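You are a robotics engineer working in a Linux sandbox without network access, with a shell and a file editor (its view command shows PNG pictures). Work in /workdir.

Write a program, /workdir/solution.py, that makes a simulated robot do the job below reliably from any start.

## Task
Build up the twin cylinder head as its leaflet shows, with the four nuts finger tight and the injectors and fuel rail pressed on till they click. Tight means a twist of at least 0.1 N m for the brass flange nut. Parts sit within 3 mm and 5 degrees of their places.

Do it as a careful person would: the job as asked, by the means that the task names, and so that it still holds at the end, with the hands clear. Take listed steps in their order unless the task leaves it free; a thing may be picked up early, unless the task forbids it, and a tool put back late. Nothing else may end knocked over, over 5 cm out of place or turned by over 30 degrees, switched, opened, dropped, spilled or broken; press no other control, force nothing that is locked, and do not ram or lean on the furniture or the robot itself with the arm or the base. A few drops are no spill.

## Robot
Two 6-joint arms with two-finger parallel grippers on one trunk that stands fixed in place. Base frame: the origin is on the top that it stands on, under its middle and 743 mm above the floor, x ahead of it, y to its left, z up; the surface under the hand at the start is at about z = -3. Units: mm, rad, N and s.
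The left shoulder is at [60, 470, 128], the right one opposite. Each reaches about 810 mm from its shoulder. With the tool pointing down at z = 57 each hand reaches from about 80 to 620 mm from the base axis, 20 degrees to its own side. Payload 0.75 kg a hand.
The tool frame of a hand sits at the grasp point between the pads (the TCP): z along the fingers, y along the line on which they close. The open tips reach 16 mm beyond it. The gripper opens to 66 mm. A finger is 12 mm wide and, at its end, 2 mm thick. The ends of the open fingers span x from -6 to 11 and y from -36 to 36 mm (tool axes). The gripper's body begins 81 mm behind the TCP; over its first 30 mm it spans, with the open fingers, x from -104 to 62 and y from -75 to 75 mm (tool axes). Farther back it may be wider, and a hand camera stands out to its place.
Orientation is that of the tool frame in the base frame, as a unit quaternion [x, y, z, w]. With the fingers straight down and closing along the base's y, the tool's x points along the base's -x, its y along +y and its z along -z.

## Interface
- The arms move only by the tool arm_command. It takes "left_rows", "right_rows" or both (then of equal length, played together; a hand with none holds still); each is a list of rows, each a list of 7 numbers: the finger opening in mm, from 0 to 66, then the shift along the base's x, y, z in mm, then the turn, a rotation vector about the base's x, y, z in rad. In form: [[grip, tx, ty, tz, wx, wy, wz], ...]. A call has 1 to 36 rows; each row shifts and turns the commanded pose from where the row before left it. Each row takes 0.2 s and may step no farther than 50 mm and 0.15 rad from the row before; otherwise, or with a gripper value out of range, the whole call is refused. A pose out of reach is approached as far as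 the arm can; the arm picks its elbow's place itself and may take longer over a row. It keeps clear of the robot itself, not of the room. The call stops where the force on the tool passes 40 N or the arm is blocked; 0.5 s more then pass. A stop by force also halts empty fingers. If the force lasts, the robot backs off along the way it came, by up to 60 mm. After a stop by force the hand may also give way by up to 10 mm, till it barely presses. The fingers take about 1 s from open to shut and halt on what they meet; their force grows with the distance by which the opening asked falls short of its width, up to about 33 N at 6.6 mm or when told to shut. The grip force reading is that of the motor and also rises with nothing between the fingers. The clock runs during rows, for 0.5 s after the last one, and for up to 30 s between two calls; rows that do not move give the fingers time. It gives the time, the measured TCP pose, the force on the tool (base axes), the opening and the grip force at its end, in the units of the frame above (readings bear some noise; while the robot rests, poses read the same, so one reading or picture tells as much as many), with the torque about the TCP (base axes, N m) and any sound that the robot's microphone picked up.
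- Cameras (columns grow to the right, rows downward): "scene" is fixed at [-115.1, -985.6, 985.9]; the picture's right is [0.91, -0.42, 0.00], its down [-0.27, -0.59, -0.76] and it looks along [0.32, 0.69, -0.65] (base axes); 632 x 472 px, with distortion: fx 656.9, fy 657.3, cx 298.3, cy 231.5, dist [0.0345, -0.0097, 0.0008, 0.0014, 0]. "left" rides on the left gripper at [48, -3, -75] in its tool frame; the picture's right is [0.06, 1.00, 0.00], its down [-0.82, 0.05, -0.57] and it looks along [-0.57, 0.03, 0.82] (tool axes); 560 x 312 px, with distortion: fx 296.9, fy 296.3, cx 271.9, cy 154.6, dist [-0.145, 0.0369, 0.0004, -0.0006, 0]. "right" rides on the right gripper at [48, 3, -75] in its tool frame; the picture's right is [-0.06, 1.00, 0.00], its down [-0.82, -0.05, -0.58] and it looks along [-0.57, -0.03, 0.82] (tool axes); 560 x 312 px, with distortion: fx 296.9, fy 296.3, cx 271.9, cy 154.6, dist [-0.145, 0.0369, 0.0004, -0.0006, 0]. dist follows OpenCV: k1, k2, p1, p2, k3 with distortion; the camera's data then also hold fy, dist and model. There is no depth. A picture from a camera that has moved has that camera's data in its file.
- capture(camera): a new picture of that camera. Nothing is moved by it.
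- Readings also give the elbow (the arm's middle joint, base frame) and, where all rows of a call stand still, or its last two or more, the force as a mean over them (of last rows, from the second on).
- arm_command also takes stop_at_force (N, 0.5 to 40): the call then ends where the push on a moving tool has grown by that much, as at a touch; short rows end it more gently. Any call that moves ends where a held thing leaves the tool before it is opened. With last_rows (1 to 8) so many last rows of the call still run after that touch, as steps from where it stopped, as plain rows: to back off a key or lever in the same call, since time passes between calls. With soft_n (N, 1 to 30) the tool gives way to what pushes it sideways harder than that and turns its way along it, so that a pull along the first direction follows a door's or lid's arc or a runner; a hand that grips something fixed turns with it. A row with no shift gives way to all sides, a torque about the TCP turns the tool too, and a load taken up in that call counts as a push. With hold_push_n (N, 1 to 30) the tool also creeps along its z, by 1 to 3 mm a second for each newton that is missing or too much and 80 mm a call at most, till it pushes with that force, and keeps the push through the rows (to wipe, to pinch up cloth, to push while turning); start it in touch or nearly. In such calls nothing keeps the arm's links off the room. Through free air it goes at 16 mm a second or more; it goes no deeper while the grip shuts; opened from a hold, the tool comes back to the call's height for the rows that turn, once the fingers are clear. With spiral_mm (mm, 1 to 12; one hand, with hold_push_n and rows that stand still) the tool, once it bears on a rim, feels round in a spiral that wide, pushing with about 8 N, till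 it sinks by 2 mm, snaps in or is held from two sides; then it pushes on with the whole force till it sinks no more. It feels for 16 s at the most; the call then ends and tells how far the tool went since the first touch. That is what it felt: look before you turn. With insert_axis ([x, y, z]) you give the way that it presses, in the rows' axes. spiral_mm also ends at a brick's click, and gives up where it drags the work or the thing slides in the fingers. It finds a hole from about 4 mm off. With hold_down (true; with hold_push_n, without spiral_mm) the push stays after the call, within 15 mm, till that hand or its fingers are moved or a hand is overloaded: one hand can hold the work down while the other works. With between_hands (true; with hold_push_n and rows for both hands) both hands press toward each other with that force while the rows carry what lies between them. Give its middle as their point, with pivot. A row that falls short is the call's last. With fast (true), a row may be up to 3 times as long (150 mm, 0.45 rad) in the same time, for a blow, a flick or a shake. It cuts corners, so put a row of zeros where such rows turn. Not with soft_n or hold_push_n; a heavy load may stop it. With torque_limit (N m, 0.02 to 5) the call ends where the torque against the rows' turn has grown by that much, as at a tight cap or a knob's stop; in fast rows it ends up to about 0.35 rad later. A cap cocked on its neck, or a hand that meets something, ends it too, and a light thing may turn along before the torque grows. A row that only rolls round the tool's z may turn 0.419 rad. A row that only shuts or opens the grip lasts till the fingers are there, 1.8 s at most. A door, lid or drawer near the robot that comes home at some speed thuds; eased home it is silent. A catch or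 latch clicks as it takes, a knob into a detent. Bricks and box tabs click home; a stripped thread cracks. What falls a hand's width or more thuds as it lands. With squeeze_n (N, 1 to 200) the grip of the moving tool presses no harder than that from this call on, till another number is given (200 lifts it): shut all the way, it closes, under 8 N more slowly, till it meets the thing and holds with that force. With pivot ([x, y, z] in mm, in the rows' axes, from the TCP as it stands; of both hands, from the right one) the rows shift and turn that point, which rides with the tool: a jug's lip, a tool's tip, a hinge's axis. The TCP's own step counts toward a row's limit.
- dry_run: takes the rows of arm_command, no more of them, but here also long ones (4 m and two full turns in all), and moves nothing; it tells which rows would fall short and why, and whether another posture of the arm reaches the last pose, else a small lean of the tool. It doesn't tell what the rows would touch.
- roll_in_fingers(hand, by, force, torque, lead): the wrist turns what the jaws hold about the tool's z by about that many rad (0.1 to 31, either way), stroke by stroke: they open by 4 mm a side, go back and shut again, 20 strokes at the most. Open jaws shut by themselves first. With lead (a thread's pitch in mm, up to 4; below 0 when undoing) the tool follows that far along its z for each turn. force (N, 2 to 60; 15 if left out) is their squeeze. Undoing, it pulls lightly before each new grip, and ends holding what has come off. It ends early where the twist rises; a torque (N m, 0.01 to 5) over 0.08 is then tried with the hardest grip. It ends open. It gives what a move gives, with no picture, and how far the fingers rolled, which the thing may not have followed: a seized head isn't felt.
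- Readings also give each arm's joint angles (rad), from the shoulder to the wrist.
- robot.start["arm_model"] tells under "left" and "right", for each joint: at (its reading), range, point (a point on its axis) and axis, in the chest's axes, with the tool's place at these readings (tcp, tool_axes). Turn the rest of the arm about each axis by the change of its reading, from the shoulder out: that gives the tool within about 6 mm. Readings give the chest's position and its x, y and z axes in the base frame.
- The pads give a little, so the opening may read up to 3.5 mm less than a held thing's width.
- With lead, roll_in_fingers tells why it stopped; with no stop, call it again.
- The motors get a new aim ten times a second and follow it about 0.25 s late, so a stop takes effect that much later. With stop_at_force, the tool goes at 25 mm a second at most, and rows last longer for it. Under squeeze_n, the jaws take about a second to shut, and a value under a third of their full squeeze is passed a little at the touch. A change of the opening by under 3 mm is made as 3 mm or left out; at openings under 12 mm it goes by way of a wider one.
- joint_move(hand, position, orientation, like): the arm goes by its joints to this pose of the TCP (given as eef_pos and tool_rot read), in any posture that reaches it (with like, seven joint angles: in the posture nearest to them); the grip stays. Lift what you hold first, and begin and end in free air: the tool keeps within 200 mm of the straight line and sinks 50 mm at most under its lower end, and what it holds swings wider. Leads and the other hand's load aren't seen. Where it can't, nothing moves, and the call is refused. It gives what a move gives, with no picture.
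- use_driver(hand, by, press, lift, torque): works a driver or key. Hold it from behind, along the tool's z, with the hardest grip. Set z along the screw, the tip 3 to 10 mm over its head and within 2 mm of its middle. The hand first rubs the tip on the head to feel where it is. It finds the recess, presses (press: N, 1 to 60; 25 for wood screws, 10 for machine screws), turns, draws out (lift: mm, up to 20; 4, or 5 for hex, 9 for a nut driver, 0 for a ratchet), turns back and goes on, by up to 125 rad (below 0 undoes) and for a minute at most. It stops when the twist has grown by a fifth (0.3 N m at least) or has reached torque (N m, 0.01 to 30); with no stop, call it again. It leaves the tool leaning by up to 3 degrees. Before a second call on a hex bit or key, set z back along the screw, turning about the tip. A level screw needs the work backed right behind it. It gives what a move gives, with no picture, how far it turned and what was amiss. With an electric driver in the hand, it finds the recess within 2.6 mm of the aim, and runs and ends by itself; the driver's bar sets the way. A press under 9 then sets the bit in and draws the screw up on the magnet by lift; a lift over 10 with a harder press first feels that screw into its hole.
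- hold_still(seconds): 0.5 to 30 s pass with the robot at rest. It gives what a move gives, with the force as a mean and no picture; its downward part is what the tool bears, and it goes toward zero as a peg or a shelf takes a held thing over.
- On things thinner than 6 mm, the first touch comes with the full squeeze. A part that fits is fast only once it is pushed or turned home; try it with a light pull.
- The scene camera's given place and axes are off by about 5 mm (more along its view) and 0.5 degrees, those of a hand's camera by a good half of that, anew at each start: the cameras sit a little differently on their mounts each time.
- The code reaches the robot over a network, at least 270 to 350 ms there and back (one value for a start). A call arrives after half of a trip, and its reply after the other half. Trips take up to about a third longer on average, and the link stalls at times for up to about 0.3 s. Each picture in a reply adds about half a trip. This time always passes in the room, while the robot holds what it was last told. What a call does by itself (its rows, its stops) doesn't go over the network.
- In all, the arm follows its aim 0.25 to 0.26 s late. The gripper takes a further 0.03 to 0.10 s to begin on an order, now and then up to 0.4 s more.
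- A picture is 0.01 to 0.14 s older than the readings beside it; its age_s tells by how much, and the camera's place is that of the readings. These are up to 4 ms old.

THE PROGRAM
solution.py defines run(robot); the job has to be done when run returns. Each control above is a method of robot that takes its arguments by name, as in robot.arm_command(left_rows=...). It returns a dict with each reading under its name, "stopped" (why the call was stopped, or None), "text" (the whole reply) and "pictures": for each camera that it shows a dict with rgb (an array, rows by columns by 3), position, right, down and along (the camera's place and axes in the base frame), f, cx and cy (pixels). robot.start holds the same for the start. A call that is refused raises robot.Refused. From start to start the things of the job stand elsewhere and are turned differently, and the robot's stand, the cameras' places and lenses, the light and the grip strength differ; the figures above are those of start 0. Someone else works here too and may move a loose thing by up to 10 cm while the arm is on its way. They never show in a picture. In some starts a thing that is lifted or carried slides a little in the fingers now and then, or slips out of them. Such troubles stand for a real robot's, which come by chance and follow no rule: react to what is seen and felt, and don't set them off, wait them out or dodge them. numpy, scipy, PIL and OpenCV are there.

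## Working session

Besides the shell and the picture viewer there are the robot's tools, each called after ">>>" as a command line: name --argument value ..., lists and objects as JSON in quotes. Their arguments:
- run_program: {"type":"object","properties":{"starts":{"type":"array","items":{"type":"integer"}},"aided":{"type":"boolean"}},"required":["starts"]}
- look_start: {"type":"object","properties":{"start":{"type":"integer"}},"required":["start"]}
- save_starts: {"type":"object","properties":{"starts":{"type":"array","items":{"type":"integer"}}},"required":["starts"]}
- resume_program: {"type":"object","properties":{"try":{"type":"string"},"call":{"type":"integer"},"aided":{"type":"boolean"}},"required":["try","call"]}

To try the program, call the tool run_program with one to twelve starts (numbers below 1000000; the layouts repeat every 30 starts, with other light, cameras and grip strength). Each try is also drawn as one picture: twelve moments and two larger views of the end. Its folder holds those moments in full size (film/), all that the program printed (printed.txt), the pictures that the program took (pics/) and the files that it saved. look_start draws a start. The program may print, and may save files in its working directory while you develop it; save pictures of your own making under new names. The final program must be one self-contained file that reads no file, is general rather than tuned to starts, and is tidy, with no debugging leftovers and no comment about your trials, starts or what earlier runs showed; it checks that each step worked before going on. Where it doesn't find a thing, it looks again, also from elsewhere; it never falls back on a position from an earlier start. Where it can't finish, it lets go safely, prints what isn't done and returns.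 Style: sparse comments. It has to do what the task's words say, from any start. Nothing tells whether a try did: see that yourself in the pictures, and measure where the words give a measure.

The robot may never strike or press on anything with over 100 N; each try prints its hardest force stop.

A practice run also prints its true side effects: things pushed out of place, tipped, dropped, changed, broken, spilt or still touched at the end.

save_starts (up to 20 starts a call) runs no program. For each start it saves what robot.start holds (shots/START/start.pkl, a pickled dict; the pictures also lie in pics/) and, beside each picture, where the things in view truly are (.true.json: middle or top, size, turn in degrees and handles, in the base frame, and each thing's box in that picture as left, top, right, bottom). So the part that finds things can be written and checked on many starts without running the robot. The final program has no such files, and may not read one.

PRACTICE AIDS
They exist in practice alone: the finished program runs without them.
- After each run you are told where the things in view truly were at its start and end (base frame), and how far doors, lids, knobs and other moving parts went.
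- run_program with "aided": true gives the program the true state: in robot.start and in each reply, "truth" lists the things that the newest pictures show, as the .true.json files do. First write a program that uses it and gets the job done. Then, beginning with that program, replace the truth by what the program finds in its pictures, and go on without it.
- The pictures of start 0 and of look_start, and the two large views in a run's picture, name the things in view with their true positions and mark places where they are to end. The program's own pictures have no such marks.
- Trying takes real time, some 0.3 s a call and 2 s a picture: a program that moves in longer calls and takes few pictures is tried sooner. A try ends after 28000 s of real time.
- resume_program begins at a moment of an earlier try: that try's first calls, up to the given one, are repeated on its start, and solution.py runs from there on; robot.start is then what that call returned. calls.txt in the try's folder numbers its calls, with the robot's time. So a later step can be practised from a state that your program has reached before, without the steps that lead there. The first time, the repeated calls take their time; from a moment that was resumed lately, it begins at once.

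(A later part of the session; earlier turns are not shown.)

```bash
cd /workdir && cat src/f_find.py; cat src/g_room.py
```

```text
# ---------------------------------------------------------------- finding parts

ROOM_LOW, ROOM_HIGH, CELL = np.array([-60.0, -760.0]), np.array([840.0, 760.0]), 2.0


def mosaic(pictures, tone, z):
    """Plan of a tone at the level z, mostly from the steepest views of each spot."""
    xs, ys = (np.arange(a + 1.5 * CELL, b, 4 * CELL) for a, b in zip(ROOM_LOW, ROOM_HIGH))
    points = grid(xs, ys, [z]).reshape(len(xs), len(ys), 3)
    total, count = 0.0, 1e-3
    for picture in pictures:
        coarse = np.dstack([picture.project(points), unit(picture.eye - points)[..., 2] ** 4])
        u, v, weight = cv2.split(cv2.resize(coarse.astype(np.float32), None, fx=4, fy=4))
        total = total + weight * cv2.remap(picture.tones[tone], u, v, cv2.INTER_LINEAR) / 255
        count = count + weight * cv2.remap(picture.clear, u, v, cv2.INTER_NEAREST)
    return total / count


def grow(image, mm):
    cells = 2 * int(round(mm / CELL)) + 1
    return cv2.dilate(image, cv2.getStructuringElement(cv2.MORPH_ELLIPSE, (cells, cells)))


def cells(points):
    index = np.rint((np.clip(points[..., :2], ROOM_LOW, ROOM_HIGH - CELL) - ROOM_LOW) / CELL).astype(np.int32)
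    return index[..., 0], index[..., 1]


def footprint(points, half):
    patch = np.zeros((2 * half + 1,) * 2, np.float32)
    patch[tuple((points[:, :2] / CELL + half).round().astype(int).T)] = 1
    return cv2.morphologyEx(patch, cv2.MORPH_CLOSE, np.ones((5, 5)))


def likeness(shape, picture, pose):
    return agreement(shape, picture, pose)[0]


def locate(kind, picture, poses, reach, spread=None, keep=2):
    """Likeness and pose of the best fit near any of these poses."""
    fits = []
    for pose in search(kind.shape, picture, poses, reach, [EX, EY], keep):
        for _ in range(2):
            pose = refine(kind.shape, picture, pose, kind.freedom(pose, spread))
        fits.append((likeness(kind.shape, picture, pose), pose))
    return max(fits, key=lambda fit: fit[0])


def locate_seated(kind, picture, seat):
    """The same for a part on its seat, unless it is plainly better seen over it, square or cocked."""
    middle, tilt = shift(*kind.shape.middle), 4 / kind.shape.radius
    cocked = [np.eye(4)] + [middle @ spin(way) @ inv(middle) for way in ring(tilt, 6 if tilt > 0.15 else 4)]
    spread = (0.6, 0.6, 2, max(kind.lying[3], 0.03), 0.03, 0.05)
    yaws = np.arange(36 if isinstance(kind, Injector) else 1) * np.pi / 18
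    low = locate(kind, picture, [shift(z=z) @ seat @ turn(2, yaw) for z in (0, 2) for yaw in yaws], 1.5, spread)
    high = locate(kind, picture, [shift(z=z) @ seat @ T for z in np.arange(4, kind.entry + 3, 2) for T in cocked], 1.5,
                  spread, 4)
    score, pose = high if high[0] > 1.2 * low[0] else low
    return score, kind.polish(picture, pose)


def locate_gripped(shape, picture, pose):
    """The pose of a part on which the fingers have just closed."""
    axes = picture.tool[:3, :3]
    along = unit(np.cross(axes[:, 1], EZ))
    freedom = np.c_[leeway((.25, .5, .25, .03, .005, .02), axes), np.r_[1.5 * along, 0, 0, 0]]
    fits = [refine(shape, picture, shift(*distance * along) @ pose, freedom) for distance in (0, -1.5, 1.5)]
    return fits[np.argmax([crispness(shape, picture, fit) for fit in fits] * np.array([1.1, 1, 1]))]


def locate_held(shape, picture, pose, sag):
    """The same pose again, unless the part has plainly slid (down, or along sag in tool axes) or pivoted."""
    axes, tip = picture.tool[:3, :3], picture.tool @ shift(TIP_X, 0, TIP_Z - 4)
    tight = leeway((.25, .25, .25, .005, .005, .005), axes)
    ways = np.array([sag, -axes[2]]) * [1, 0, 1] @ axes.T
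    pivot = np.r_[np.cross(axes[:, 1], apply(pose, shape.middle) - tip[:3, 3]), axes[:, 1]]
    freedom = np.c_[tight, 2 * np.c_[ways, 0 * ways].T, 0.03 * pivot]
    angles = both(*np.arange(0, 0.25 + shape.radius / 800, 2.3 / max(shape.radius, 30)))
    poses = [tip @ turn(1, angle) @ inv(tip) @ pose for angle in angles]
    fits = [refine(shape, picture, start, freedom) for start in search(shape, picture, poses, 10, ways, 3) + [pose]]
    merits = [crispness(shape, picture, fit) - 20 * norm(between(pose, fit)[3:]) / max(shape.radius, 50) for fit in fits]
    unmoved = crispness(shape, picture, refine(shape, picture, pose, tight, (2, 2)))
    return fits[np.argmax(merits)] if max(merits) > unmoved + 0.12 else pose


class Survey:
    """Pictures of the bench, and what can be found in them."""

    def __init__(self, head, pictures):
        self.head, self.pictures, self.casting = head, pictures, head_shape(head.size)
        self.bare = (mosaic(pictures, MAT, head.bench) > 0.3).astype(np.uint8)
        self.on_mat = np.uint8(cv2.blur(self.bare.astype(np.float32), (45, 45)) > 0.08)
        self.cradle = self.find_cradle()
        self.on_mat[cells(apply(self.cradle, grid(np.arange(-140, 140), np.arange(-100, 100), [0])))] = 1
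        outline = (apply(head.pose, self.casting.corners)[:, 1::-1] - ROOM_LOW[::-1]) / CELL
        cv2.fillConvexPoly(self.on_mat, cv2.convexHull(outline.astype(np.int32)), 0)

    def find_cradle(self):
        """The camshaft's cradle, which is bolted down square to the head, off its gear end."""
        outline = np.vstack([grid(np.linspace(-117, 117, 24), both(31), [0]), grid(both(117), both(0, 10, 20), [0])])
        outward = 5 * np.trunc(outline / [117, 31, 1])
        spots = grid(np.arange(-100, 100, CELL), np.arange(170, 330, CELL), [-DECK_HEIGHT * self.head.size])
        outer, inner = (self.bare[cells(apply(self.head.pose, spots[:, None] + outline * self.head.size + step))].mean(1)
                        for step in (2 * outward, -outward))
        return self.head.pose @ shift(*spots[outer - inner > (outer - inner).max() - 0.08].mean(0))

    def guesses(self, kind, rest, level, count):
        """Places and turns at which a patch of the part's tone has its outline."""
        faces = kind.shape.faces
        upward = faces[:, 3:6] @ rest[2, :3] > (0.6 if kind.tone == STEEL else 0.1)
        top = apply(rest, faces[upward & (faces[:, 6] == kind.tone), :3])
        plan = mosaic(self.pictures, kind.tone, level + top[:, 2].mean())
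        half, steps = int((kind.shape.radius + 14) / CELL), int(kind.shape.radius / 2) + 1
        best, yaws = np.zeros_like(plan), np.zeros_like(plan)
        for yaw in np.arange(steps) * 2 * np.pi / steps:
            body = footprint(apply(turn(2, yaw) @ rest, faces[:, :3]), half)
            window = grow(body, kind.surround) / grow(body, kind.surround).sum()
            patch = cv2.blur(footprint(apply(turn(2, yaw), top), half), (3, 3))
            patch -= (patch * window).sum()
            spread = cv2.filter2D(plan ** 2, -1, window) - cv2.filter2D(plan, -1, window) ** 2
            response = cv2.filter2D(plan, -1, patch * window) / np.sqrt((spread + 0.01) * (patch ** 2 * window).sum())
            response *= 1 - cv2.filter2D(self.bare, cv2.CV_32F, body / body.sum())
            yaws[response > best] = yaw
            best = np.maximum(best, response)
        peaks = np.argwhere((best >= grow(best, 8 + kind.shape.radius / 10)) & (best > 0.15) & (self.on_mat > 0))
        peaks = peaks[np.argsort(-best[tuple(peaks.T)])[:count]]
        return [shift(*(ROOM_LOW + CELL * peak), level) @ turn(2, yaws[tuple(peak)]) for peak in peaks]

    def witnesses(self, shape, pose, count=3):
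        """The pictures with the fullest, nearest and steepest view of a shape."""
        points = apply(pose, shape.faces[::len(shape.faces) // 30 + 1, :3])
        middle, back, merits = points.mean(0), inv(self.head.pose), []
        for picture in self.pictures:
            seen = picture.sees(points)
            if seen.any():
                seen &= self.casting.unhidden(apply(back, points + 2 * EZ), apply(back, picture.eye))
            merits.append(seen.mean() ** 4 * (picture.eye[2] - middle[2]) ** 2 / norm(picture.eye - middle) ** 3)
        return [self.pictures[i] for i in np.argsort(merits)[::-1][:count] if merits[i] > 0.3 * max(merits)]

    def find(self, kind, rests):
        """Likeness and pose of all that looks like this sort of part, the best first."""
        found, shape = [], kind.shape
        yaws = (np.array([[0], [np.pi]]) + np.array([-1, 0, 1]) * 5 / shape.radius).ravel()
        for rest in rests:
            for guess in self.guesses(kind, rest, self.head.bench, 8):
                fits = [locate(kind, view, [guess @ turn(2, yaw) @ rest for yaw in yaws], max(10, shape.radius / 2.3))
                        for view in self.witnesses(shape, guess @ rest)]
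                fits.sort(key=lambda fit: -fit[0])
                if fits:
                    found.append((np.mean([score for score, _ in fits[:2]]), fits[0][1]))
        distinct = []
        for score, pose in sorted(found, key=lambda fit: -fit[0]):
            if all(norm(apply(pose, shape.middle) - apply(other, shape.middle)) > 14 for _, other in distinct):
                distinct.append((score, pose))
        return distinct


# ---------------------------------------------------------------- keeping clear, and planning moves

HOVER, PLAY = 55.0, 6.0
BLOCKED, RESTAGING = 60.0, 7.0
BODY = np.vstack([grid(both(0, 25), np.linspace(-75, 75, 7), [-81, -110]), grid([-36, 26], both(35), [-135, -160]),
                  grid([-92, -60], both(21), [-88, -150]), grid([-118], both(21), [-110, -150]),
                  grid([44, 62], both(10), [-72, -95]), ring(42, 8, -185), ring(42, 8, -225)])
Move = collections.namedtuple("Move", "cost arm grip source target seats")


def finger_points(gap):
    corners = finger_sections(gap)[:4]
    corners = np.concatenate([np.linspace(*corners[:2], 5), np.linspace(*corners[1:3], 3)[1:], corners[3:]])
    points = np.concatenate([corners, (corners[:, :2] + corners[:, 2:]) / 2], 1).reshape(-1, 3)
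    return np.vstack([points, points * [1, -1, 1]])


def scatter(poses, points):
    return points @ poses[:, :3, :3].transpose(0, 2, 1) + poses[:, None, :3, 3]


class Part:
    def __init__(self, kind, pose):
        self.kind, self.pose = kind, pose
        self.seat, self.done = None, False  # the seat that it is in, and whether it is fast there
        self.clicks = 0  # how many had been heard before it was set in

    @property
    def middle(self):
        return apply(self.pose, self.kind.shape.middle)


class Room:
    """Height maps: of what is surely there, and of what may be there as no picture shows the mat behind it."""

    def __init__(self, survey, parts, shoulders):
        self.bench, self.bare = survey.head.bench, survey.bare
        self.xy = ROOM_LOW + CELL * np.stack(np.indices(self.bare.shape), -1)
        self.carved = self.carve(survey.pictures)
        self.fixed = np.full(self.bare.shape, self.bench, np.float32)
        self.draw(self.fixed, survey.casting, survey.head.pose)
        self.draw(self.fixed, cradle_shape(survey.head.size), survey.cradle)
        for radius, height in (47, 60), (22, 600):
            self.fixed[norm(self.xy) < radius] = height
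        for shoulder in shoulders:
            self.fixed[(np.abs(self.xy - shoulder[:2] + [20, 0]) < [130, 110]).all(2)] = self.bench + 2
            for radius, height in (95, 25), (72, 85), (55, 400):
                self.fixed[norm(self.xy - shoulder[:2]) < radius] = height
        self.bulky = self.bench
        self.update(parts)
        self.carved[(grow(self.sure, 10) > self.bench + 1) & (self.carved < 70)] = self.bench
        self.carved[grow(self.fixed, 14) > self.bench + 1] = self.bench
        self.bulky = grow(-grow(-self.carved, 30), 24) - 45
        self.update(parts)

    def carve(self, pictures):
        spots = self.xy[::2, ::2].reshape(-1, 2)
        heights = np.where(self.bare[::2, ::2].ravel(), 0, 300).astype(np.float32)
        for level, picture in itertools.product((12, 25, 40, 60, 85, 115, 150, 200, 250), pictures):
            unsure = np.flatnonzero(heights > level)
            above = picture.eye[2] - self.bench
            if above > level + 20:
                behind = picture.eye[:2] + (spots[unsure] - picture.eye[:2]) * above / (above - level)
                mat = sample(picture.tones[MAT], picture.project(np.c_[behind, np.full(len(behind), self.bench)]))
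                heights[unsure[(mat > 250) & (self.bare[cells(behind)] > 0)]] = level
        heights = heights.reshape(self.bare[::2, ::2].shape).repeat(2, 0).repeat(2, 1)
        # Tall things are stands that lean back from their front foot.
        x = self.xy[..., 0]
        behind_foot = x - np.maximum.accumulate(np.where(self.bare, x, -np.inf), 0)
        return (self.bench + np.minimum(heights, np.maximum(45, 3 * behind_foot))).astype(np.float32)

    def draw(self, heights, shape, pose):
        rows, columns = cells(apply(pose, shape.corners))
        box = np.s_[rows.min():rows.max() + 1, columns.min():columns.max() + 1]
        top = shape.heights(pose, self.xy[box].reshape(-1, 2))
        heights[box] = np.maximum(heights[box], top.reshape(heights[box].shape))

    def update(self, parts):
        self.sure = self.fixed.copy()
        for part in parts:
            self.draw(self.sure, part.kind.shape, part.pose)
        maybe = np.maximum(self.sure, self.carved)
        firm = np.maximum(self.sure, self.bulky)
        self.maybe, self.near = maybe, grow(maybe, 14)
        self.finger_limits = [(firm + 0.5, BLOCKED), (grow(firm, 2), 5), (grow(firm, 4), 2), (grow(maybe, 2), 1),
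                              (grow(maybe, 8), 0.5)]
        self.body_limits = [(grow(firm, 6) + 3, BLOCKED), (maybe, 10), (self.near + 8, 3), (grow(maybe, 30) + 16, 0.7)]

    def taken(self, points):
        """The share of these points that lie where something else is known to be."""
        return np.mean(self.maybe[cells(points)] > self.bench + 3)

    @staticmethod
    def crowding(poses, points, limits):
        """A cost for each pose that grows as these points come near anything."""
        points = scatter(poses.astype(np.float32), points.astype(np.float32))
        at = cells(points)
        return sum(cost * (points[..., 2] < heights[at]).sum(1) ** 0.25 for heights, cost in limits)

    def way_cost(self, poses, load):
        """The same for a way through the air with the fingers open or round a load."""
        return (self.crowding(poses, BODY, self.body_limits) + self.crowding(poses, load, self.body_limits)).sum()

    def stages(self, kind, near):
        """Poses at which a part can be put down for a while: close to it, between the arms and before each."""
        spots = grid(np.arange(100, 500, 25), np.arange(-400, 401, 25))
        taken = (grow(1 - self.bare, 14) > 0) | (self.near > self.bench + 1)
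        outline = kind.shape.faces[::len(kind.shape.faces) // 60 + 1, :3]
        stages = []
        for rest in kind.rests[:kind.bench_rests]:
            span = 2 * np.pi / (kind.symmetry if abs(rest[2, 2]) > 0.9 else 1)
            for yaw in np.arange(0, span - 0.01, np.pi / 6):
                poses = np.tile(shift(z=self.bench) @ turn(2, yaw) @ rest, (len(spots), 1, 1))
                poses[:, :2, 3] += spots
                poses = poses[~taken[cells(scatter(poses, outline))].any(1)]
                for anchor in [near[:2], *grid([110, 160], both(0, 50, 100)), *grid([230, 330, 430], both(220, 330))]:
                    stages += list(poses[np.argsort(norm(poses[:, :2, 3] - anchor))[:1]])
        return stages

    def grasp_costs(self, arms, kind, poses, rise, play=PLAY):
        """The costs of setting a part down at each pose and of taking it up there, by arm, grip, pose and twin."""
        costs = np.full((2, len(arms), len(kind.grips), len(poses) * len(kind.twins)), np.inf)
        turned = (np.array(poses)[:, None] @ kind.twins).reshape(-1, 4, 4)
        for g, grip in enumerate(kind.grips):
            tools = turned @ grip.pose
            some = np.flatnonzero(tools[:, 2, 3] - 85 * tools[:, 2, 2] > self.bench + 30)
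            some = some[tools[some, 2, 2] < 0.2]
            if not len(some):
                continue
            tools = tools[some]
            backed = tools @ shift(z=-HOVER)
            cost = (grip.cost + 2.5 * np.arccos(np.clip(-tools[:, 2, 2], -1, 1))
                    + self.crowding(tools, finger_points(min(grip.width + 2 * play, OPEN)), self.finger_limits)
                    + np.maximum(*(self.crowding(T, BODY, self.body_limits) for T in (tools, backed))))
            for a, arm in enumerate(arms):
                strain = np.max([arm.kin.strain(T) for T in (tools, shift(z=rise) @ tools)], 0)
                costs[:, a, g, some] = cost + strain + np.outer((8, 40), arm.kin.overload(tools, kind.weight))
        return costs.reshape(2, len(arms), len(kind.grips), len(poses), -1)

    def plan(self, arms, part, goals, perches, failures):
        """The first move of the best way to bring a part to one of the goals, regripping it where needed."""
        kind = part.kind
        picks = self.grasp_costs(arms, kind, [part.pose], 30)[1, :, :, 0]
        tools = np.array([part.pose @ kind.twins @ grip.pose for grip in kind.grips])
        for move in failures:
            unlike = (((tools - move.source @ move.grip.pose) / [0.6, 0.6, 0.6, 40]) ** 2).sum((2, 3))
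            picks[arms.index(move.arm)] += 4 * np.exp(-unlike)
        places = self.grasp_costs(arms, kind, goals, kind.entry - kind.release + 6, kind.play)[0]
        places[:, [not grip.seats for grip in kind.grips]] = np.inf
        targets, ahead = list(goals), np.zeros(len(goals))
        if (picks.min(2) + places.min((2, 3))).min() > picks.min() + places.min() + RESTAGING:
            stages = self.stages(kind, part.middle) + perches
            drops, takes = self.grasp_costs(arms, kind, stages, 30)
            places = np.concatenate([places, drops], 2)
            detour = RESTAGING + np.array([norm(stage[:3, 3] - part.middle) for stage in stages]) / 500
            targets, ahead = targets + stages, np.r_[ahead, np.full(len(stages), np.inf)]
            for _ in range(4):
                ahead[len(goals):] = (takes.min(3) + (places.min(3) + ahead).min(2, keepdims=True)).min((0, 1)) + detour
        total = picks.min(2)[..., None] + places.min(3) + ahead
        a, g, t = np.unravel_index(total.argmin(), total.shape)
        return Move(total.min(), arms[a], kind.grips[g], part.pose @ kind.twins[picks[a, g].argmin()],
                    targets[t] @ kind.twins[places[a, g, t].argmin()], t < len(goals))
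```

```bash
cd /workdir && cat src/d_shape.py; cat dev/full.py; cat dev/only.py
```

```text
# ---------------------------------------------------------------- shapes, and fitting them to pictures

def lathe(*profile, sides=24):
    """Corners of a body of revolution about z, from (radius, height) pairs."""
    return np.vstack([ring(radius, sides, z) for radius, z in profile])


class Shape:
    """Convex solids and rims of holes, sampled along their edges and over their faces."""

    def __init__(self, size, solids, rims=(), spacing=2.0):
        hulls = [ConvexHull(points * size) for points, _ in solids]
        self.planes = [np.unique(h.equations.round(4), axis=0) for h in hulls]
        self.solids = [h.points[h.vertices] for h in hulls]
        self.corners = np.vstack(self.solids)
        self.middle = (self.corners.min(0) + self.corners.max(0)) / 2
        self.radius = norm(self.corners - self.middle).max()
        edges, tones, faces, random = [], [], [], np.random.default_rng(0)
        for number, (hull, (_, tone)) in enumerate(zip(hulls, solids)):
            normals, own = hull.equations[:, :3], []
            for i, k in itertools.product(range(len(normals)), range(3)):
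                other = hull.neighbors[i, k]
                if i < other and normals[i] @ normals[other] < 0.9999:
                    a, b = hull.points[np.delete(hull.simplices[i], k)]
                    count = int(norm(b - a) / spacing) + 1
                    own += [(a + (b - a) * (n + .5) / count, (b - a) / count, normals[i], normals[other])
                            for n in range(count)]
            own = np.array(own)
            edges.append(own[self.outside(own[:, 0], number)])
            tones += [tone] * len(edges[-1])
            a, b, c = hull.points[hull.simplices].transpose(1, 0, 2)
            area = np.cumsum(norm(np.cross(b - a, c - a)) / 2)
            which = np.searchsorted(area, np.arange(0, area[-1], 2 * spacing ** 2))
            points = np.einsum("nk,knd->nd", random.dirichlet([1, 1, 1], len(which)), np.array([a, b, c])[:, which])
            faces.append(np.c_[points, normals[which], np.full(len(which), tone)][self.outside(points, number)])
        faces = np.vstack(faces)
        for T, radius in rims:
            points = apply(T, ring(radius, 20)) * size
            normal = np.tile(T[:3, 2], (20, 1))
            edges.append(np.stack([points, (np.roll(points, -1, 0) - np.roll(points, 1, 0)) / 2, normal, normal], 1))
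            tones += [DARK] * 20
            if radius < 10:
                faces = faces[norm(faces[:, :3] - T[:3, 3] * size) > radius * size]
        self.edges, self.tones, self.faces = np.vstack(edges), np.array(tones), faces
        bend = (self.edges[:, 2] * self.edges[:, 3]).sum(1)
        self.sharp = (bend < 0.75) | (bend > 0.9999)

    def outside(self, points, number):
        return np.all([(points @ p[:, :3].T + p[:, 3]).max(1) > (0.02 if n != number else -1)
                       for n, p in enumerate(self.planes)], axis=0)

    def heights(self, pose, xy):
        """Height of the shape's top over each spot."""
        top = np.full(len(xy), -np.inf)
        for planes in self.planes:
            planes = planes @ inv(pose)
            z, upper = -(xy @ planes[:, :2].T + planes[:, 3]) / (planes[:, 2] + 1e-9), planes[:, 2] > -1e-9
            high = z[:, upper].min(1)
            top = np.where(high > z[:, ~upper].max(1), np.maximum(top, high), top)
        return top

    def unhidden(self, points, eye):
        free = np.ones(len(points), bool)
        for planes in self.planes:
            near = points @ planes[:, :3].T + planes[:, 3] + 0.1
            rate = (eye - points) @ planes[:, :3].T
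            crossing = -near / (rate + 1e-9)
            free &= np.where(rate < 0, crossing, 0).max(1) > np.where(rate < 0, 1, crossing).min(1)
        return free

    def seen_edges(self, picture, pose):
        """Points, steps and weights of the edge pieces that a picture would show."""
        eye = apply(inv(pose), picture.eye)
        views = unit(eye - self.edges[:, :1])
        facing = (self.edges[:, 2:] * views).sum(2)
        front = facing > 0
        lit = (front & ((2 * facing[..., None] * self.edges[:, 2:] - views) @ pose[2, :3] > 0.2)).any(1)
        shown = np.flatnonzero((front[:, 0] != front[:, 1]) | (front[:, 0] & self.sharp))
        shown = shown[self.unhidden(self.edges[shown, 0], eye)]
        return self.edges[shown, 0], self.edges[shown, 1], np.where(lit | (self.tones != STEEL), 1, 0.3)[shown]

    def seen_faces(self, picture, pose):
        """Points, tones and weights of the surface; metal shows its tone only where it mirrors the lights."""
        eye = apply(inv(pose), picture.eye)
        points, normals, tones = self.faces[:, :3], self.faces[:, 3:6], self.faces[:, 6].astype(int)
        views = unit(eye - points)
        facing = (views * normals).sum(1)
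        lit = (2 * facing[:, None] * normals - views) @ pose[2, :3] > 0.3
        weights = facing * np.where(lit, 1, np.array([0.02, 0.3, 0.3, 1, 1])[tones]) * np.where(tones == DARK, 0.4, 1)
        shown = np.flatnonzero(facing > 0.3)
        shown = shown[self.unhidden(points[shown], eye)]
        return points[shown], tones[shown], weights[shown]


def trace(picture, pose, points, steps):
    """Pixels, normals and lengths of edge pieces."""
    uv = picture.project(apply(pose, points))
    along = picture.project(apply(pose, points + 0.1 * steps)) - uv
    longest = 1.2 * picture.focal[0] * norm(steps) / norm(apply(pose, points) - picture.eye)
    return uv, unit(along)[:, ::-1] * [1, -1], np.minimum(10 * norm(along), longest)


def agreement(shape, picture, pose, shifts=np.zeros((1, 3)), slack=1, most=400):
    """How well a picture shows the shape at each shifted pose (0 to 1)."""
    points, steps, worth = shape.seen_edges(picture, pose)
    _, normals, lengths = trace(picture, pose, points, steps)
    ways = np.round(np.arctan2(normals[:, 1], normals[:, 0]) * WAYS / np.pi).astype(int) % WAYS
    faces, tones, weights = shape.seen_faces(picture, pose)
    maps, shares = evidence(picture, slack), []
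    height, width = picture.clear.shape
    for spots, layers, weight in (faces, WAYS + tones, weights), (points, ways, worth * lengths):
        some = np.searchsorted(np.cumsum(weight), (np.arange(most) + 0.5) * weight.sum() / most)
        some, weight = np.unique(some[some < len(spots)], return_counts=True)
        spots = apply(pose, spots[some])
        uv = picture.project(spots)
        slope = np.stack([picture.project(spots + e) - uv for e in np.eye(3)], -1).astype(np.float32)
        u, v = ((uv[:, i, None] + 0.5 + slope[:, i] @ shifts.T).astype(np.int32) for i in (0, 1))
        cells = np.clip(v, 0, height - 1) * width + np.clip(u, 0, width - 1)
        in_view = weight @ picture.clear.ravel()[cells] / most
        shares.append(weight @ maps.ravel()[cells + layers[some, None] * height * width] / 255 / most
                      / np.maximum(in_view, 0.3))
    return shares[1] * (0.25 + 0.75 * shares[0])


def edge_offsets(picture, uv, normals, reach):
    """Distance and contrast of the likeliest edge along each normal."""
    offsets = np.arange(-reach - 1, reach + 1.01, 0.5)
    at = uv[:, None] + normals[:, None] * offsets[:, None]
    side = (normals[:, ::-1] * [1, -1])[:, None]
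    values = sum(sample(picture.smooth, at + s * side) for s in (-1, 0, 1)) / 3
    slope = norm(values[:, 2:] - values[:, :-2]) / (values.mean((1, 2))[:, None] + 40)
    offsets = offsets[1:-1]
    peak = np.pad((slope[:, 1:-1] >= slope[:, :-2]) & (slope[:, 1:-1] > slope[:, 2:]), ((0, 0), (1, 1)))
    peak &= sample(picture.clear, at[:, 1:-1]) > 0.99
    merit = peak * slope / (slope + 0.15) * np.exp(-(offsets / reach) ** 2)
    rows, best = np.arange(len(uv)), np.clip(merit.argmax(1), 1, len(offsets) - 2)
    a, b, c = (slope[rows, best + i] for i in (-1, 0, 1))
    return offsets[best] + 0.25 * np.clip((c - a) / (2 * b - a - c + 1e-9), -1, 1), b * peak[rows, best]


def crispness(shape, picture, pose, focus=None):
    """The share of the shape's edges in view that lie right on an edge of the picture."""
    points, steps, worth = shape.seen_edges(picture, pose)
    uv, normals, lengths = trace(picture, pose, points, steps)
    miss, contrast = edge_offsets(picture, uv, normals, 3)
    weights = (focus(points) if focus else worth) * lengths * sample(picture.clear, uv)
    return weights @ (np.minimum(contrast / 0.12, 1) * np.exp(-miss ** 2 / 2)) / (weights.sum() + 1e-6)


def leeway(spread, axes=np.eye(3)):
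    """Columns of the moves by which a pose may be off: along three axes and about them."""
    return np.kron(np.eye(2), axes) * spread


def refine(shape, picture, pose, freedom, reaches=(5, 4, 3, 2, 2)):
    """Move a pose, within its freedom, till the shape's edges lie on the picture's."""
    total = np.zeros(freedom.shape[1])
    for reach in reaches:
        middle = apply(pose, shape.middle)
        points, steps, worth = shape.seen_edges(picture, pose)
        uv, normals, lengths = trace(picture, pose, points, steps)
        misses, contrast = edge_offsets(picture, uv, normals, reach)
        points = apply(pose, points)
        slope = np.stack([((picture.project(points + 0.01 * e) - uv) * normals).sum(1) for e in np.eye(3)], 1) * 100
        rows = np.c_[slope, np.cross(points - middle, slope)] @ freedom
        weights = worth * lengths * np.minimum(contrast / 0.15, 1) ** 2
        weights /= 10 + weights.sum() / 20
        step = 0 * total
        for width in (0.8 * reach, 0.5 * reach, 0.35 * reach):
            weighted = rows.T * weights / (1 + ((misses - rows @ step) / width) ** 2) ** 2
            step = np.linalg.solve(weighted @ rows + np.eye(len(total)), weighted @ misses - total)
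        total += step
        step = freedom @ step
        pose = shift(*(middle + step[:3])) @ spin(step[3:]) @ shift(*-middle) @ pose
    return pose


def search(shape, picture, poses, reach, ways, keep=2):
    """The likeliest of these poses, each shifted along one or two ways by up to reach."""
    scale = picture.focal[0] / norm(apply(poses[0], shape.middle) - picture.eye)
    slack = int(np.clip(max(shape.radius / 25, reach / 12) * scale + 0.5, 1, 3))
    pace = 1.2 * slack / scale
    shifts = grid(*[pace * np.arange(-int(reach / pace), int(reach / pace) + 1)] * len(ways)) @ ways
    shifts = shifts[norm(shifts) <= reach]
    found = []
    for pose in poses:
        scores = agreement(shape, picture, pose, shifts, slack, 120) * (1 - 0.05 * (norm(shifts) / reach) ** 2)
        found.append((scores.max(), shift(*shifts[scores.argmax()]) @ pose))
    return [pose for _, pose in sorted(found, key=lambda f: -f[0])[:keep]]


SC=[0]
def f1(v): return '['+' '.join(f'{x:.1f}' for x in v)+']'
def pose6(T): d=between(np.eye(4),T); return f1(d[:3])+f1(np.degrees(d[3:]))
def tru(part,frame=None):
    tr=[t for t in RB[0].truth or [] if t['name'].endswith(part.kind.name)]
    if not tr: return ''
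    t=min(tr,key=lambda t:norm(t['centre']-part.middle)); return f"truth-mine {f1(t['centre']-part.middle)} tilt {t['tilt']} yaw {t['yaw']}"
def hook(cls,name,after=None,before=None):
    f=getattr(cls,name)
    def g(s,*a,**k):
        if before: before(s,*a,**k)
        try: r=f(s,*a,**k)
        except Setback as e:
            if not hasattr(e,'told'): e.told=1; D('SETBACK in',name,':',e)
            raise
        if after: after(s,r,*a,**k)
        return r
    setattr(cls,name,g)
_locate=locate
def locate(*a,**k):
    r=_locate(*a,**k); SC[0]=r[0]; return r
_look=Arm.look
def look(s):
    p=_look(s); s.last=p; TAG('',camera=p.camera,tool=p.tool,gap=p.gap,mat=s.kin.mat,size=JOB[0].head.size if JOB[0].head.state is not None else 1); return p
Arm.look=look
def shown(j,part,tag): TAG(tag,kind=type(part.kind).__name__,pose=part.pose); return f'{likeness(part.kind.shape,j.arm.last,part.pose):.2f}'
def hp(j,T): return f1(apply(inv(j.head.pose),T[:3,3])/j.head.size)
def save(): pickle.dump(LOG,open('log.pkl','wb'))
hook(Job,'__init__',lambda j,r,robot:(JOB.__setitem__(0,j),RB.__setitem__(0,robot)))
hook(Job,'explore',lambda j,r:(D('HEAD',f1(j.head.state*[1,1,1,57.3,100]),'pics',len(j.head.pictures),'missing',[j.missing(k) for k in j.kinds]),TAG('explored',state=j.head.state,err=[a.kin.error for a in j.arms]),keep_world(j)))
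hook(Job,'install',lambda j,r,k,s:D('DONE',k.name),lambda j,k,s:D('== install',k.name,hp(j,s)))
_install=Job.install
Job.install=lambda j,k,s: any(p.done and np.array_equal(p.seat,s) for p in j.parts) or _install(j,k,s)
hook(Job,'choose',lambda j,r,k,s:D('plan',r[1].arm.hand,f'cost {r[1].cost:.0f} grip {[g is r[1].grip for g in k.grips].index(True)}','from',f1(r[0].middle),'SEAT' if r[1].seats else 'stage '+f1(r[1].target[:3,3])))
hook(Job,'seek',lambda j,r,k,n:D('seek',k.name,f1(n),'missing',j.missing(k),f1(j.parts[-1].middle),f'up {j.parts[-1].pose[2,2]:.1f}'))
hook(Job,'adopt',None,lambda j,k,found,e:j.room and D(' found',' '.join(f'{s:.2f}@{apply(T,k.shape.middle)[0]:.0f},{apply(T,k.shape.middle)[1]:.0f}/{T[2,2]:.0f}' for s,T in found[:6])))
hook(Job,'spot',lambda j,r,p,reach:D(' spot',shown(j,p,'spot'),f1(p.middle-j._m),f'z {apply(p.pose,p.kind.shape.corners)[:,2].min()-j.head.bench:.1f}',tru(p)),lambda j,p,reach:setattr(j,'_m',p.middle))
hook(Job,'pick',None,lambda j,p,m:setattr(j,'_move',m))
def felt(tag): return lambda j,r,p,*a:D(' '+tag,shown(j,p,tag),f'gap {j.arm.gap-j._move.grip.width:.1f}',pose6(j.held@j._move.grip.pose),'at',hp(j,p.pose),tru(p))
hook(Job,'feel',felt('feel')); hook(Job,'grasp',felt('grasp'))
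hook(Job,'sink',lambda j,r,p,t,rise:D(' sink',r,hp(j,j.arm.pose@j.held),RB[0].reply.get(j.arm.hand+'_force','')))
_seated=locate_seated
def locate_seated(kind,picture,seat):
    s,T=_seated(kind,picture,seat); j=JOB[0]; m=shift(*kind.shape.middle); r=between(seat@m,T@m); p=Part(kind,T)
    D(' misfit',shown(j,p,'misfit'),f1(r[:3]@j.head.pose[:3,:3]),f1(np.degrees(r[3:]@j.head.pose[:3,:3])),tru(p)); return s,T
hook(Arm,'press',lambda a,r,F:D('  press',f1(F),hp(JOB[0],a.pose),'gap',a.gap))
hook(Arm,'twist',lambda a,r,ang,*x,**k:ang>0 and D('  twist',f'q6 {a.q[5]:.2f}',hp(JOB[0],a.pose),'gap',a.gap,'STOP' if r else '',[t['centre'][2] for t in RB[0].truth or [] if 'nut' in t['name'] and norm(t['centre']-a.pose[:3,3])<25]))
hook(Job,'sight_nut',lambda j,r,p:D(' sight',shown(j,p,'sight'),f1(p.pose[:3,3]-p.seat[:3,3]),f'yaw {np.degrees(np.arctan2(p.pose[1,0],p.pose[0,0]))%60:.0f}',tru(p)))
for n in ('lower','bring','start_nut','run_down','inspect','click_home','recover','travel','let_go','carry'): hook(Job,n)
_run=run
def resumed(robot):
    j=restore(robot)
    if j is None: return _run(robot)
    if 'experiment' in globals(): return experiment(j)
    j.explore=lambda: None; globals()['Job']=lambda robot: j; _run(robot)
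def run(robot): guarded(resumed,robot)
ONLY=('camshaft',)
_inst2=Job.install
Job.install=lambda j,k,s: k.name in ONLY and _inst2(j,k,s)
```

```bash
cd /workdir && ls runs | tail -8; for s in 61 65; do echo "--- $s"; grep -v "^ *$" runs/029_start$s/dev.txt | cut -c1-170 | sed -n '/install camshaft/,$p' | head -48; done
```

```text
028_start37
028_start65
028_start73
028_start82
029_start52
029_start61
029_start65
029_start67
--- 61
[80 t=142 r=132] == install camshaft [0.0 0.0 28.7]
[80 t=142 r=132] plan left cost 0 grip 10 from [392.4 266.9 27.4] SEAT
[83 t=169 r=146]  spot 0.52 [-0.6 -0.6 0.9] z 8.0 truth-mine [4.2 2.7 -0.3] tilt 0 yaw 173.0
[85 t=172 r=148]  spot 0.59 [-0.2 -0.0 0.2] z 8.3 truth-mine [4.4 2.7 -0.4] tilt 0 yaw 173.0
[91 t=180 r=154]  grasp 0.55 gap 0.1 [0.3 0.2 -0.1][0.1 -0.0 0.1] at [22.8 240.6 -39.4] truth-mine [4.2 2.4 -1.0] tilt 0 yaw 173.0
[93 t=182 r=157]  feel 0.56 gap 0.1 [0.3 0.2 -0.1][0.1 -0.0 0.1] at [22.5 240.6 -7.3] truth-mine [4.4 2.3 -0.9] tilt 0 yaw 173.0
[95 t=190 r=167]  feel 0.44 gap 0.1 [0.3 0.2 -0.1][0.1 -0.0 0.1] at [1.4 -1.8 73.5] truth-mine [-1.7 9.9 -0.4] tilt 1 yaw -97.0
[102 t=199 r=176]  feel 0.39 gap 0.1 [0.3 0.2 -0.1][0.1 -0.0 0.1] at [1.1 -0.6 31.8] truth-mine [-1.5 9.7 -1.6] tilt 1 yaw -97.0
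[102 t=199 r=176]  sink True [0.7 0.2 30.7] 
[107 t=206 r=182]  misfit 0.49 [0.1 0.2 -1.2] [-0.1 -6.7 0.1] truth-mine [-0.7 9.9 -0.5] tilt 8 yaw -97.0
[107 t=206 r=182] SETBACK in inspect : it doesn't sit right
[111 t=213 r=185] plan left cost 0 grip 11 from [332.7 59.1 91.5] SEAT
[113 t=219 r=190]  spot 0.46 [-0.3 0.2 -0.0] z 70.9 truth-mine [-0.5 9.6 -0.5] tilt 8 yaw -97.0
[115 t=221 r=191]  spot 0.47 [-0.3 0.0 0.1] z 70.8 truth-mine [-0.2 9.6 -0.5] tilt 8 yaw -97.0
[122 t=230 r=199]  grasp 0.46 gap 0.1 [-2.1 0.1 1.4][0.1 3.2 0.1] at [-0.3 -0.2 27.4] truth-mine [-0.3 10.2 -0.3] tilt 8 yaw -97.0
[124 t=232 r=202]  feel 0.50 gap 0.1 [-2.1 0.1 1.4][0.1 3.2 0.1] at [-0.3 0.9 58.5] truth-mine [-0.4 10.2 -0.4] tilt 8 yaw -97.0
[126 t=236 r=207]  feel 0.51 gap 0.1 [-2.1 0.1 1.4][0.1 3.2 0.1] at [1.5 -1.7 73.1] truth-mine [-0.9 9.8 -0.1] tilt 3 yaw -97.0
[135 t=247 r=219]  feel 0.45 gap 0.1 [-2.1 0.1 1.4][0.1 3.2 0.1] at [-1.0 1.0 30.6] truth-mine [-0.8 10.0 -0.4] tilt 3 yaw -97.0
[135 t=247 r=219]  sink True [-1.1 0.9 30.5] 
[140 t=254 r=224]  misfit 0.47 [-0.4 1.3 -0.8] [-0.3 7.8 0.1] truth-mine [-0.4 9.8 -0.8] tilt 8 yaw -97.0
[140 t=254 r=224] SETBACK in inspect : it doesn't sit right
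[144 t=261 r=227] plan left cost 0 grip 10 from [332.4 60.2 91.8] SEAT
[146 t=267 r=232]  spot 0.52 [0.6 -0.5 -0.3] z 71.4 truth-mine [-1.0 10.3 -0.6] tilt 8 yaw -97.0
[148 t=269 r=233]  spot 0.55 [0.1 0.1 -0.0] z 71.3 truth-mine [-1.1 10.2 -0.5] tilt 8 yaw -97.0
[155 t=278 r=241]  grasp 0.48 gap 0.1 [1.1 0.2 0.6][0.1 -2.2 0.1] at [0.4 0.9 27.9] truth-mine [-1.0 10.3 -0.8] tilt 7 yaw -97.0
[157 t=280 r=244]  feel 0.49 gap 0.1 [1.1 0.2 0.6][0.1 -2.2 0.1] at [0.3 0.8 58.3] truth-mine [-2.0 10.4 -0.2] tilt 6 yaw -97.0
[159 t=283 r=247]  feel 0.48 gap 0.1 [1.1 0.2 0.6][0.1 -2.2 0.1] at [-0.0 -1.1 71.0] truth-mine [-1.5 10.1 -0.2] tilt 0 yaw -98.0
[164 t=290 r=255]  feel 0.49 gap 0.1 [1.1 0.2 0.6][0.1 -2.2 0.1] at [0.3 -0.3 30.2] truth-mine [-1.9 9.4 -0.0] tilt 0 yaw -97.0
[164 t=290 r=255]  sink True [0.2 0.1 30.5] 
[169 t=297 r=261]  misfit 0.51 [0.2 -0.6 -0.8] [-0.2 2.6 0.0] truth-mine [-1.7 9.7 -0.8] tilt 3 yaw -97.0
[169 t=297 r=261] DONE camshaft
[170 t=302 r=263] end cpu 26.91
--- 65
[80 t=143 r=137] == install camshaft [-0.0 0.0 28.7]
[80 t=143 r=137] plan left cost 12 grip 14 from [489.5 185.6 20.8] SEAT
[83 t=175 r=153]  spot 0.51 [-0.1 -0.4 1.5] z 0.4 truth-mine [1.5 -12.2 -1.3] tilt 13 yaw 83.0
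[85 t=177 r=155]  spot 0.50 [0.2 -0.0 -0.3] z -0.2 truth-mine [1.4 -12.2 -0.9] tilt 13 yaw 83.0
[94 t=188 r=162]  grasp 0.47 gap 0.4 [-2.1 0.2 2.3][0.2 0.3 0.5] at [145.6 147.7 -58.3] truth-mine [1.3 -12.1 -1.5] tilt 13 yaw 83.0
[97 t=193 r=168]  feel 0.43 gap 0.4 [-3.6 0.2 5.2][0.2 -1.2 0.5] at [144.4 147.8 -34.6] truth-mine [0.5 -11.2 -0.8] tilt 9 yaw 83.0
[98 t=199 r=174]   ! {'stopped': 'stopped in row 24 (left hand): the held thing left the tool', 'heard': 'thud'}
[98 t=199 r=174] SETBACK in travel : it slipped out of the fingers
[109 t=220 r=196]  found 0.39@439,229/1 0.26@431,226/1 0.19@444,242/1 0.16@847,299/1 0.16@495,167/1 0.15@697,130/1
[109 t=220 r=196] seek camshaft [425.5 126.4 234.3] missing 0 [439.4 228.7 23.7] up 1.0
[109 t=220 r=196] plan left cost 0 grip 11 from [439.4 228.7 23.7] SEAT
[111 t=233 r=204]  spot 0.45 [-1.1 -0.2 1.8] z 0.7 truth-mine [8.7 -9.5 -0.4] tilt 166 yaw 136.0
[113 t=236 r=206]  spot 0.46 [-0.2 0.1 0.4] z 0.1 truth-mine [8.9 -9.6 -0.9] tilt 166 yaw 136.0
[119 t=244 r=212]  grasp 0.42 gap 0.4 [2.7 -0.2 0.8][-0.5 1.5 0.5] at [85.8 183.3 -54.8] truth-mine [8.3 -9.2 -0.9] tilt 171 yaw 136.0
[121 t=246 r=216]  feel 0.44 gap 0.4 [2.7 -0.2 0.8][-0.5 1.5 0.5] at [85.8 182.4 -26.3] truth-mine [8.2 -9.3 -1.3] tilt 171 yaw 136.0
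[124 t=259 r=231]  feel 0.37 gap 0.4 [2.7 -0.2 0.8][-0.5 1.5 0.5] at [-0.1 -0.8 68.8] truth-mine [1.0 6.2 -1.1] tilt 173 yaw -91.0
[132 t=271 r=243]  feel 0.31 gap 0.4 [2.7 -0.2 0.8][-0.5 1.5 0.5] at [0.6 -1.3 30.7] truth-mine [1.2 5.7 -1.5] tilt 173 yaw -91.0
[132 t=271 r=243]  sink True [-0.2 -1.3 29.9] 
[137 t=277 r=250]  misfit 0.41 [0.1 -0.8 -1.1] [-0.1 -5.8 0.3] truth-mine [0.8 6.2 -1.3] tilt 174 yaw -91.0
[137 t=277 r=250] SETBACK in inspect : it doesn't sit right
[141 t=284 r=253] plan left cost 0 grip 11 from [335.2 52.8 113.3] SEAT
[143 t=286 r=256]  spot 0.41 [-0.3 -0.2 0.0] z 81.6 truth-mine [1.1 6.4 -1.3] tilt 174 yaw -91.0
[145 t=289 r=258]  spot 0.39 [0.1 0.1 -0.2] z 81.2 truth-mine [1.0 6.4 -1.1] tilt 174 yaw -91.0
[153 t=298 r=267]  grasp 0.39 gap 0.4 [1.6 -0.0 0.8][-0.3 -4.0 0.1] at [0.2 -0.6 27.6] truth-mine [0.8 6.0 -1.2] tilt 173 yaw -91.0
[155 t=301 r=271]  feel 0.33 gap 0.4 [1.6 -0.0 0.8][-0.3 -4.0 0.1] at [1.1 0.9 54.2] truth-mine [0.7 6.5 -1.7] tilt 174 yaw -91.0
[157 t=303 r=274]  feel 0.35 gap 0.4 [1.6 -0.0 0.8][-0.3 -4.0 0.1] at [1.3 -0.5 65.5] truth-mine [0.5 5.9 -0.7] tilt 177 yaw -91.0
[167 t=316 r=290]  feel 0.35 gap 0.4 [1.6 -0.0 0.8][-0.3 -4.0 0.1] at [0.0 -0.5 27.8] truth-mine [0.9 5.9 -1.4] tilt 177 yaw -91.0
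[167 t=316 r=290]  sink True [-0.4 -0.6 28.1] 
[172 t=323 r=295]  misfit 0.39 [-0.1 -0.4 -1.1] [-0.1 -1.2 0.2] truth-mine [1.0 5.8 -1.3] tilt 177 yaw -91.0
[172 t=323 r=295] DONE camshaft
[173 t=330 r=299] end cpu 38.15
```

```bash
cd /workdir && cat src/a_geom.py | sed -n 1,207p
```

```text
"""Builds up the twin cylinder head: tappets, camshaft, caps, nuts, injectors and fuel rail."""
import collections
import contextlib
import functools
import itertools

import cv2
import numpy as np
from scipy.spatial import ConvexHull
from scipy.spatial.transform import Rotation

# ---------------------------------------------------------------- geometry

EX, EY, EZ = np.eye(3)


def turn(axis, angle):
    """Pose turned about coordinate axis 0, 1 or 2."""
    T = np.eye(4)
    i, j = (axis + 1) % 3, (axis + 2) % 3
    T[i, i] = T[j, j] = np.cos(angle)
    T[j, i] = np.sin(angle)
    T[i, j] = -T[j, i]
    return T


def shift(x=0.0, y=0.0, z=0.0):
    T = np.eye(4)
    T[:3, 3] = x, y, z
    return T


def spin(rotvec):
    T = np.eye(4)
    T[:3, :3] = cv2.Rodrigues(np.asarray(rotvec, float))[0]
    return T


def inv(T):
    out = np.eye(4)
    out[:3, :3] = T[:3, :3].T
    out[:3, 3] = -T[:3, 3] @ T[:3, :3]
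    return out


def apply(T, points):
    return np.asarray(points, float) @ T[:3, :3].T + T[:3, 3]


def norm(v):
    return np.linalg.norm(v, axis=-1)


def unit(v):
    return v / (np.linalg.norm(v, axis=-1, keepdims=True) + 1e-12)


def between(A, B):
    """Shift and rotation vector, in base axes, that lead from pose A to pose B."""
    return np.r_[B[:3, 3] - A[:3, 3], Rotation.from_matrix(B[:3, :3] @ A[:3, :3].T).as_rotvec()]


def moved(T, step):
    out = spin(step[3:]) @ T
    out[:3, 3] = T[:3, 3] + step[:3]
    return out


def ring(radius, count, z=0.0):
    a = np.arange(count) * 2 * np.pi / count
    return np.c_[radius * np.cos(a), radius * np.sin(a), np.full(count, z)]


def grid(*axes):
    return np.stack(np.meshgrid(*axes, indexing="ij"), -1).reshape(-1, len(axes)).astype(float)


DOWN = turn(1, np.pi)

# ---------------------------------------------------------------- kinematics

SIDE = {"left": -1.0, "right": 1.0}
UPPER_ARM, ELBOW_OFFSET, FOREARM, HAND = 300.0, 59.55, 300.0, 199.8
JOINT_LOW = np.array([-2.0, -1.3, 0.45, -2.9, 0.25, -3.0])
JOINT_HIGH = np.array([1.56, 1.19, 2.75, 2.9, 2.16, 3.0])
JOINT_MID = np.array([0.8, 0.4, 1.1, 0.0, 1.6, 0.0])
SHOULDER_TORQUE = 10.7
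TIP_X, TIP_Z, OPEN = 3.0, 16.0, 66.0


class Kinematics:
    """One arm: the model that its readings follow, and the true one as far as it is calibrated."""

    def __init__(self, hand, chest, mount):
        self.side = SIDE[hand]
        self.shoulder = np.array([60.0, -470.0 * self.side, chest[2]])
        self.mount = mount
        self.mat = np.float32([95, 105, 90])  # the mat's colour to this arm's camera
        x, y, z = self.shoulder
        # kind (shift, turn, joint), axis, nominal value or joint number, spread of its error
        self.chain = [
            ("s", 0, x, 1.0), ("s", 1, y, 1.0), ("s", 2, z, 1.0), ("t", 0, 0, .004), ("t", 1, 0, .004),
            ("j", 2, 0, .04), ("t", 0, 0, .004),
            ("j", 1, 1, .015), ("s", 0, ELBOW_OFFSET, 0.5), ("s", 1, 0, 0.5), ("s", 2, UPPER_ARM, 0.7),
            ("t", 0, 0, .003), ("t", 2, 0, .003),
            ("j", 1, 2, .015), ("t", 0, 0, .003), ("s", 2, FOREARM, 0.7),
            ("j", 2, 3, .04), ("t", 0, 0, .004),
            ("j", 1, 4, .04), ("t", 0, 0, .005), ("s", 0, 0, 0.3), ("s", 1, 0, 0.3), ("s", 2, HAND, 1.0),
            ("j", 2, 5, .04)]
        self.tool_at = len(self.chain)
        self.chain += [("s", a, 0, 2.0) for a in range(3)] + [("t", a, 0, .004) for a in range(3)]
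        # After the chain's errors come each joint's gain error and its sag under gravity.
        self.spread = np.r_[[c[3] for c in self.chain], [.004] * 6, [1e-5, .006, .005, .001, .0015, 1e-5]]
        self.error = np.zeros(len(self.spread))
        self.joint_rows = [i for i, c in enumerate(self.chain) if c[0] == "j"]

    def frames(self, q):
        """Elbow, wrist and tool as the readings have them."""
        s = self.side
        elbow = shift(*self.shoulder) @ turn(2, s * q[0]) @ turn(1, q[1]) @ shift(ELBOW_OFFSET, 0, UPPER_ARM)
        wrist = elbow @ turn(1, q[2]) @ shift(z=FOREARM)
        return elbow, wrist, wrist @ turn(2, s * q[3]) @ turn(1, q[4]) @ turn(2, s * q[5]) @ shift(z=HAND)

    def read_pose(self, q):
        return self.frames(q)[2]

    def read_joints(self, T):
        """Joint readings for one pose as read, or for many."""
        x, y, z = np.moveaxis(T[..., :3, 3] - HAND * T[..., :3, 2] - self.shoulder, -1, 0)
        upper, crank = np.hypot(ELBOW_OFFSET, UPPER_ARM), np.arctan2(ELBOW_OFFSET, UPPER_ARM)
        c = np.clip((x * x + y * y + z * z - upper ** 2 - FOREARM ** 2) / (2 * upper * FOREARM), -0.84, 0.97)
        bend, heading = np.arccos(c), np.arctan2(y, x)
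        lift = np.arctan2(np.hypot(x, y), z) - np.arctan2(FOREARM * np.sin(bend), upper + FOREARM * c)
        M = Rotation.from_euler("zy", -np.stack([heading, lift + bend], -1)).as_matrix() @ T[..., :3, :3]
        s = self.side
        return np.stack([s * heading, lift - crank, bend + crank, s * np.arctan2(M[..., 1, 2], M[..., 0, 2]),
                         np.arccos(np.clip(M[..., 2, 2], -1, 1)), s * np.arctan2(M[..., 2, 1], -M[..., 2, 0])], -1)

    def strain(self, T):
        """How awkward each of these true poses is; infinite where it is out of reach."""
        q = self.read_joints(T) - self.error[self.joint_rows]
        room = (np.minimum(q - JOINT_LOW, JOINT_HIGH - q) / [0.1, 0.1, 0.3, 1.2, 0.3, 0.3]).min(-1)
        stretch = np.maximum(0.9 - q[..., 2], 0)  # a nearly straight arm holds its height badly
        return np.where(room > 0.1, 3 * np.maximum(1 - room, 0) ** 2 + 30 * stretch ** 2, np.inf)

    def overload(self, T, weight):
        """By how many N m the shoulder is too weak to lift a weight at each of these true poses."""
        lift = self.read_joints(T)[..., 1]
        elbow = ELBOW_OFFSET * np.cos(lift) + UPPER_ARM * np.sin(lift)
        tool, wrist = (norm(T[..., :2, 3] - back * T[..., :2, 2] - self.shoulder[:2]) for back in (0, HAND))
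        torque = (0.5 * tool + 1.1 * wrist + 0.9 * elbow) / 120 + weight * tool / 1000
        return np.maximum(torque - SHOULDER_TORQUE, 0) * (weight > 0)

    def loads(self, q):
        """Each joint's load under gravity, near 1 with the arm stretched out."""
        elbow, wrist, tool = self.frames(np.r_[0, q[1:]])
        e, w = elbow[0, 3] - self.shoulder[0], wrist[0, 3] - self.shoulder[0]
        g = w + 100 * tool[0, 2]
        pull = np.array([-tool[1, 2], tool[0, 2], 0])
        return np.array([0, (g + .6 * w + .9 * e) / 900, (g + .6 * w - 1.6 * e) / 480, self.side * wrist[:3, 2] @ pull,
                         (wrist @ turn(2, self.side * q[3]))[:3, 1] @ pull, 0])

    def true_poses(self, q, twists=False):
        """True tool and camera; on request also how the camera moves with each error."""
        n, load = len(self.chain), self.loads(q)
        true_q = q + self.error[n:n + 6] * (q - JOINT_MID) + self.error[n + 6:] * load
        T, ways, origins = np.eye(4), np.zeros((n, 3)), np.zeros((n, 3))
        for i, (kind, axis, value, _) in enumerate(self.chain):
            if i == self.tool_at:
                tool, T = T, T @ shift(*self.mount[:3, 3])
            sign = self.side if kind == "j" and axis == 2 else 1.0
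            amount = sign * ((true_q[value] if kind == "j" else value) + self.error[i])
            ways[i], origins[i] = sign * T[:3, axis], T[:3, 3]
            T = shift(*(amount * ways[i])) @ T if kind == "s" else T @ turn(axis, amount)
        camera = T @ shift(*-self.mount[:3, 3]) @ self.mount
        if not twists:
            return tool, camera
        slides = np.array([[c[0] == "s"] for c in self.chain])
        tw = np.where(slides, np.c_[ways, 0 * ways], np.c_[np.cross(origins, ways), ways])
        joints = tw[self.joint_rows]
        return tool, camera, np.vstack([tw, joints * (q - JOINT_MID)[:, None], joints * load[:, None]])

    def true_pose(self, q):
        return self.true_poses(q)[0]

    def solve(self, T, rounds=4):
        """Joint readings at which the tool truly has pose T, or comes near it."""
        aim = T
        for _ in range(rounds):
            q = self.read_joints(aim)
            aim = T @ inv(self.true_pose(q)) @ self.read_pose(q)
        return np.clip(self.read_joints(aim), JOINT_LOW, JOINT_HIGH)

    def raised(self, q, height, reach):
        """The same posture with the tool at least so high and the wrist no farther out than reach."""
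        _, wrist, tool = self.frames(q)
        rise = max(height - tool[2, 3], 0)
        x, y, z = wrist[:3, 3] - self.shoulder
        inward = max(1 - min(reach, np.sqrt(max(590 ** 2 - (z + rise) ** 2, 0))) / np.hypot(x, y), 0)
        change = self.read_joints(shift(-inward * x, -inward * y, rise) @ tool) - q
        return np.clip(q + (change + np.pi) % (2 * np.pi) - np.pi, JOINT_LOW, JOINT_HIGH)

    def jacobian(self, q):
        here = self.read_pose(q)
        return np.array([between(here, self.read_pose(q + 1e-5 * e)) for e in np.eye(6)]).T / 1e-5
```

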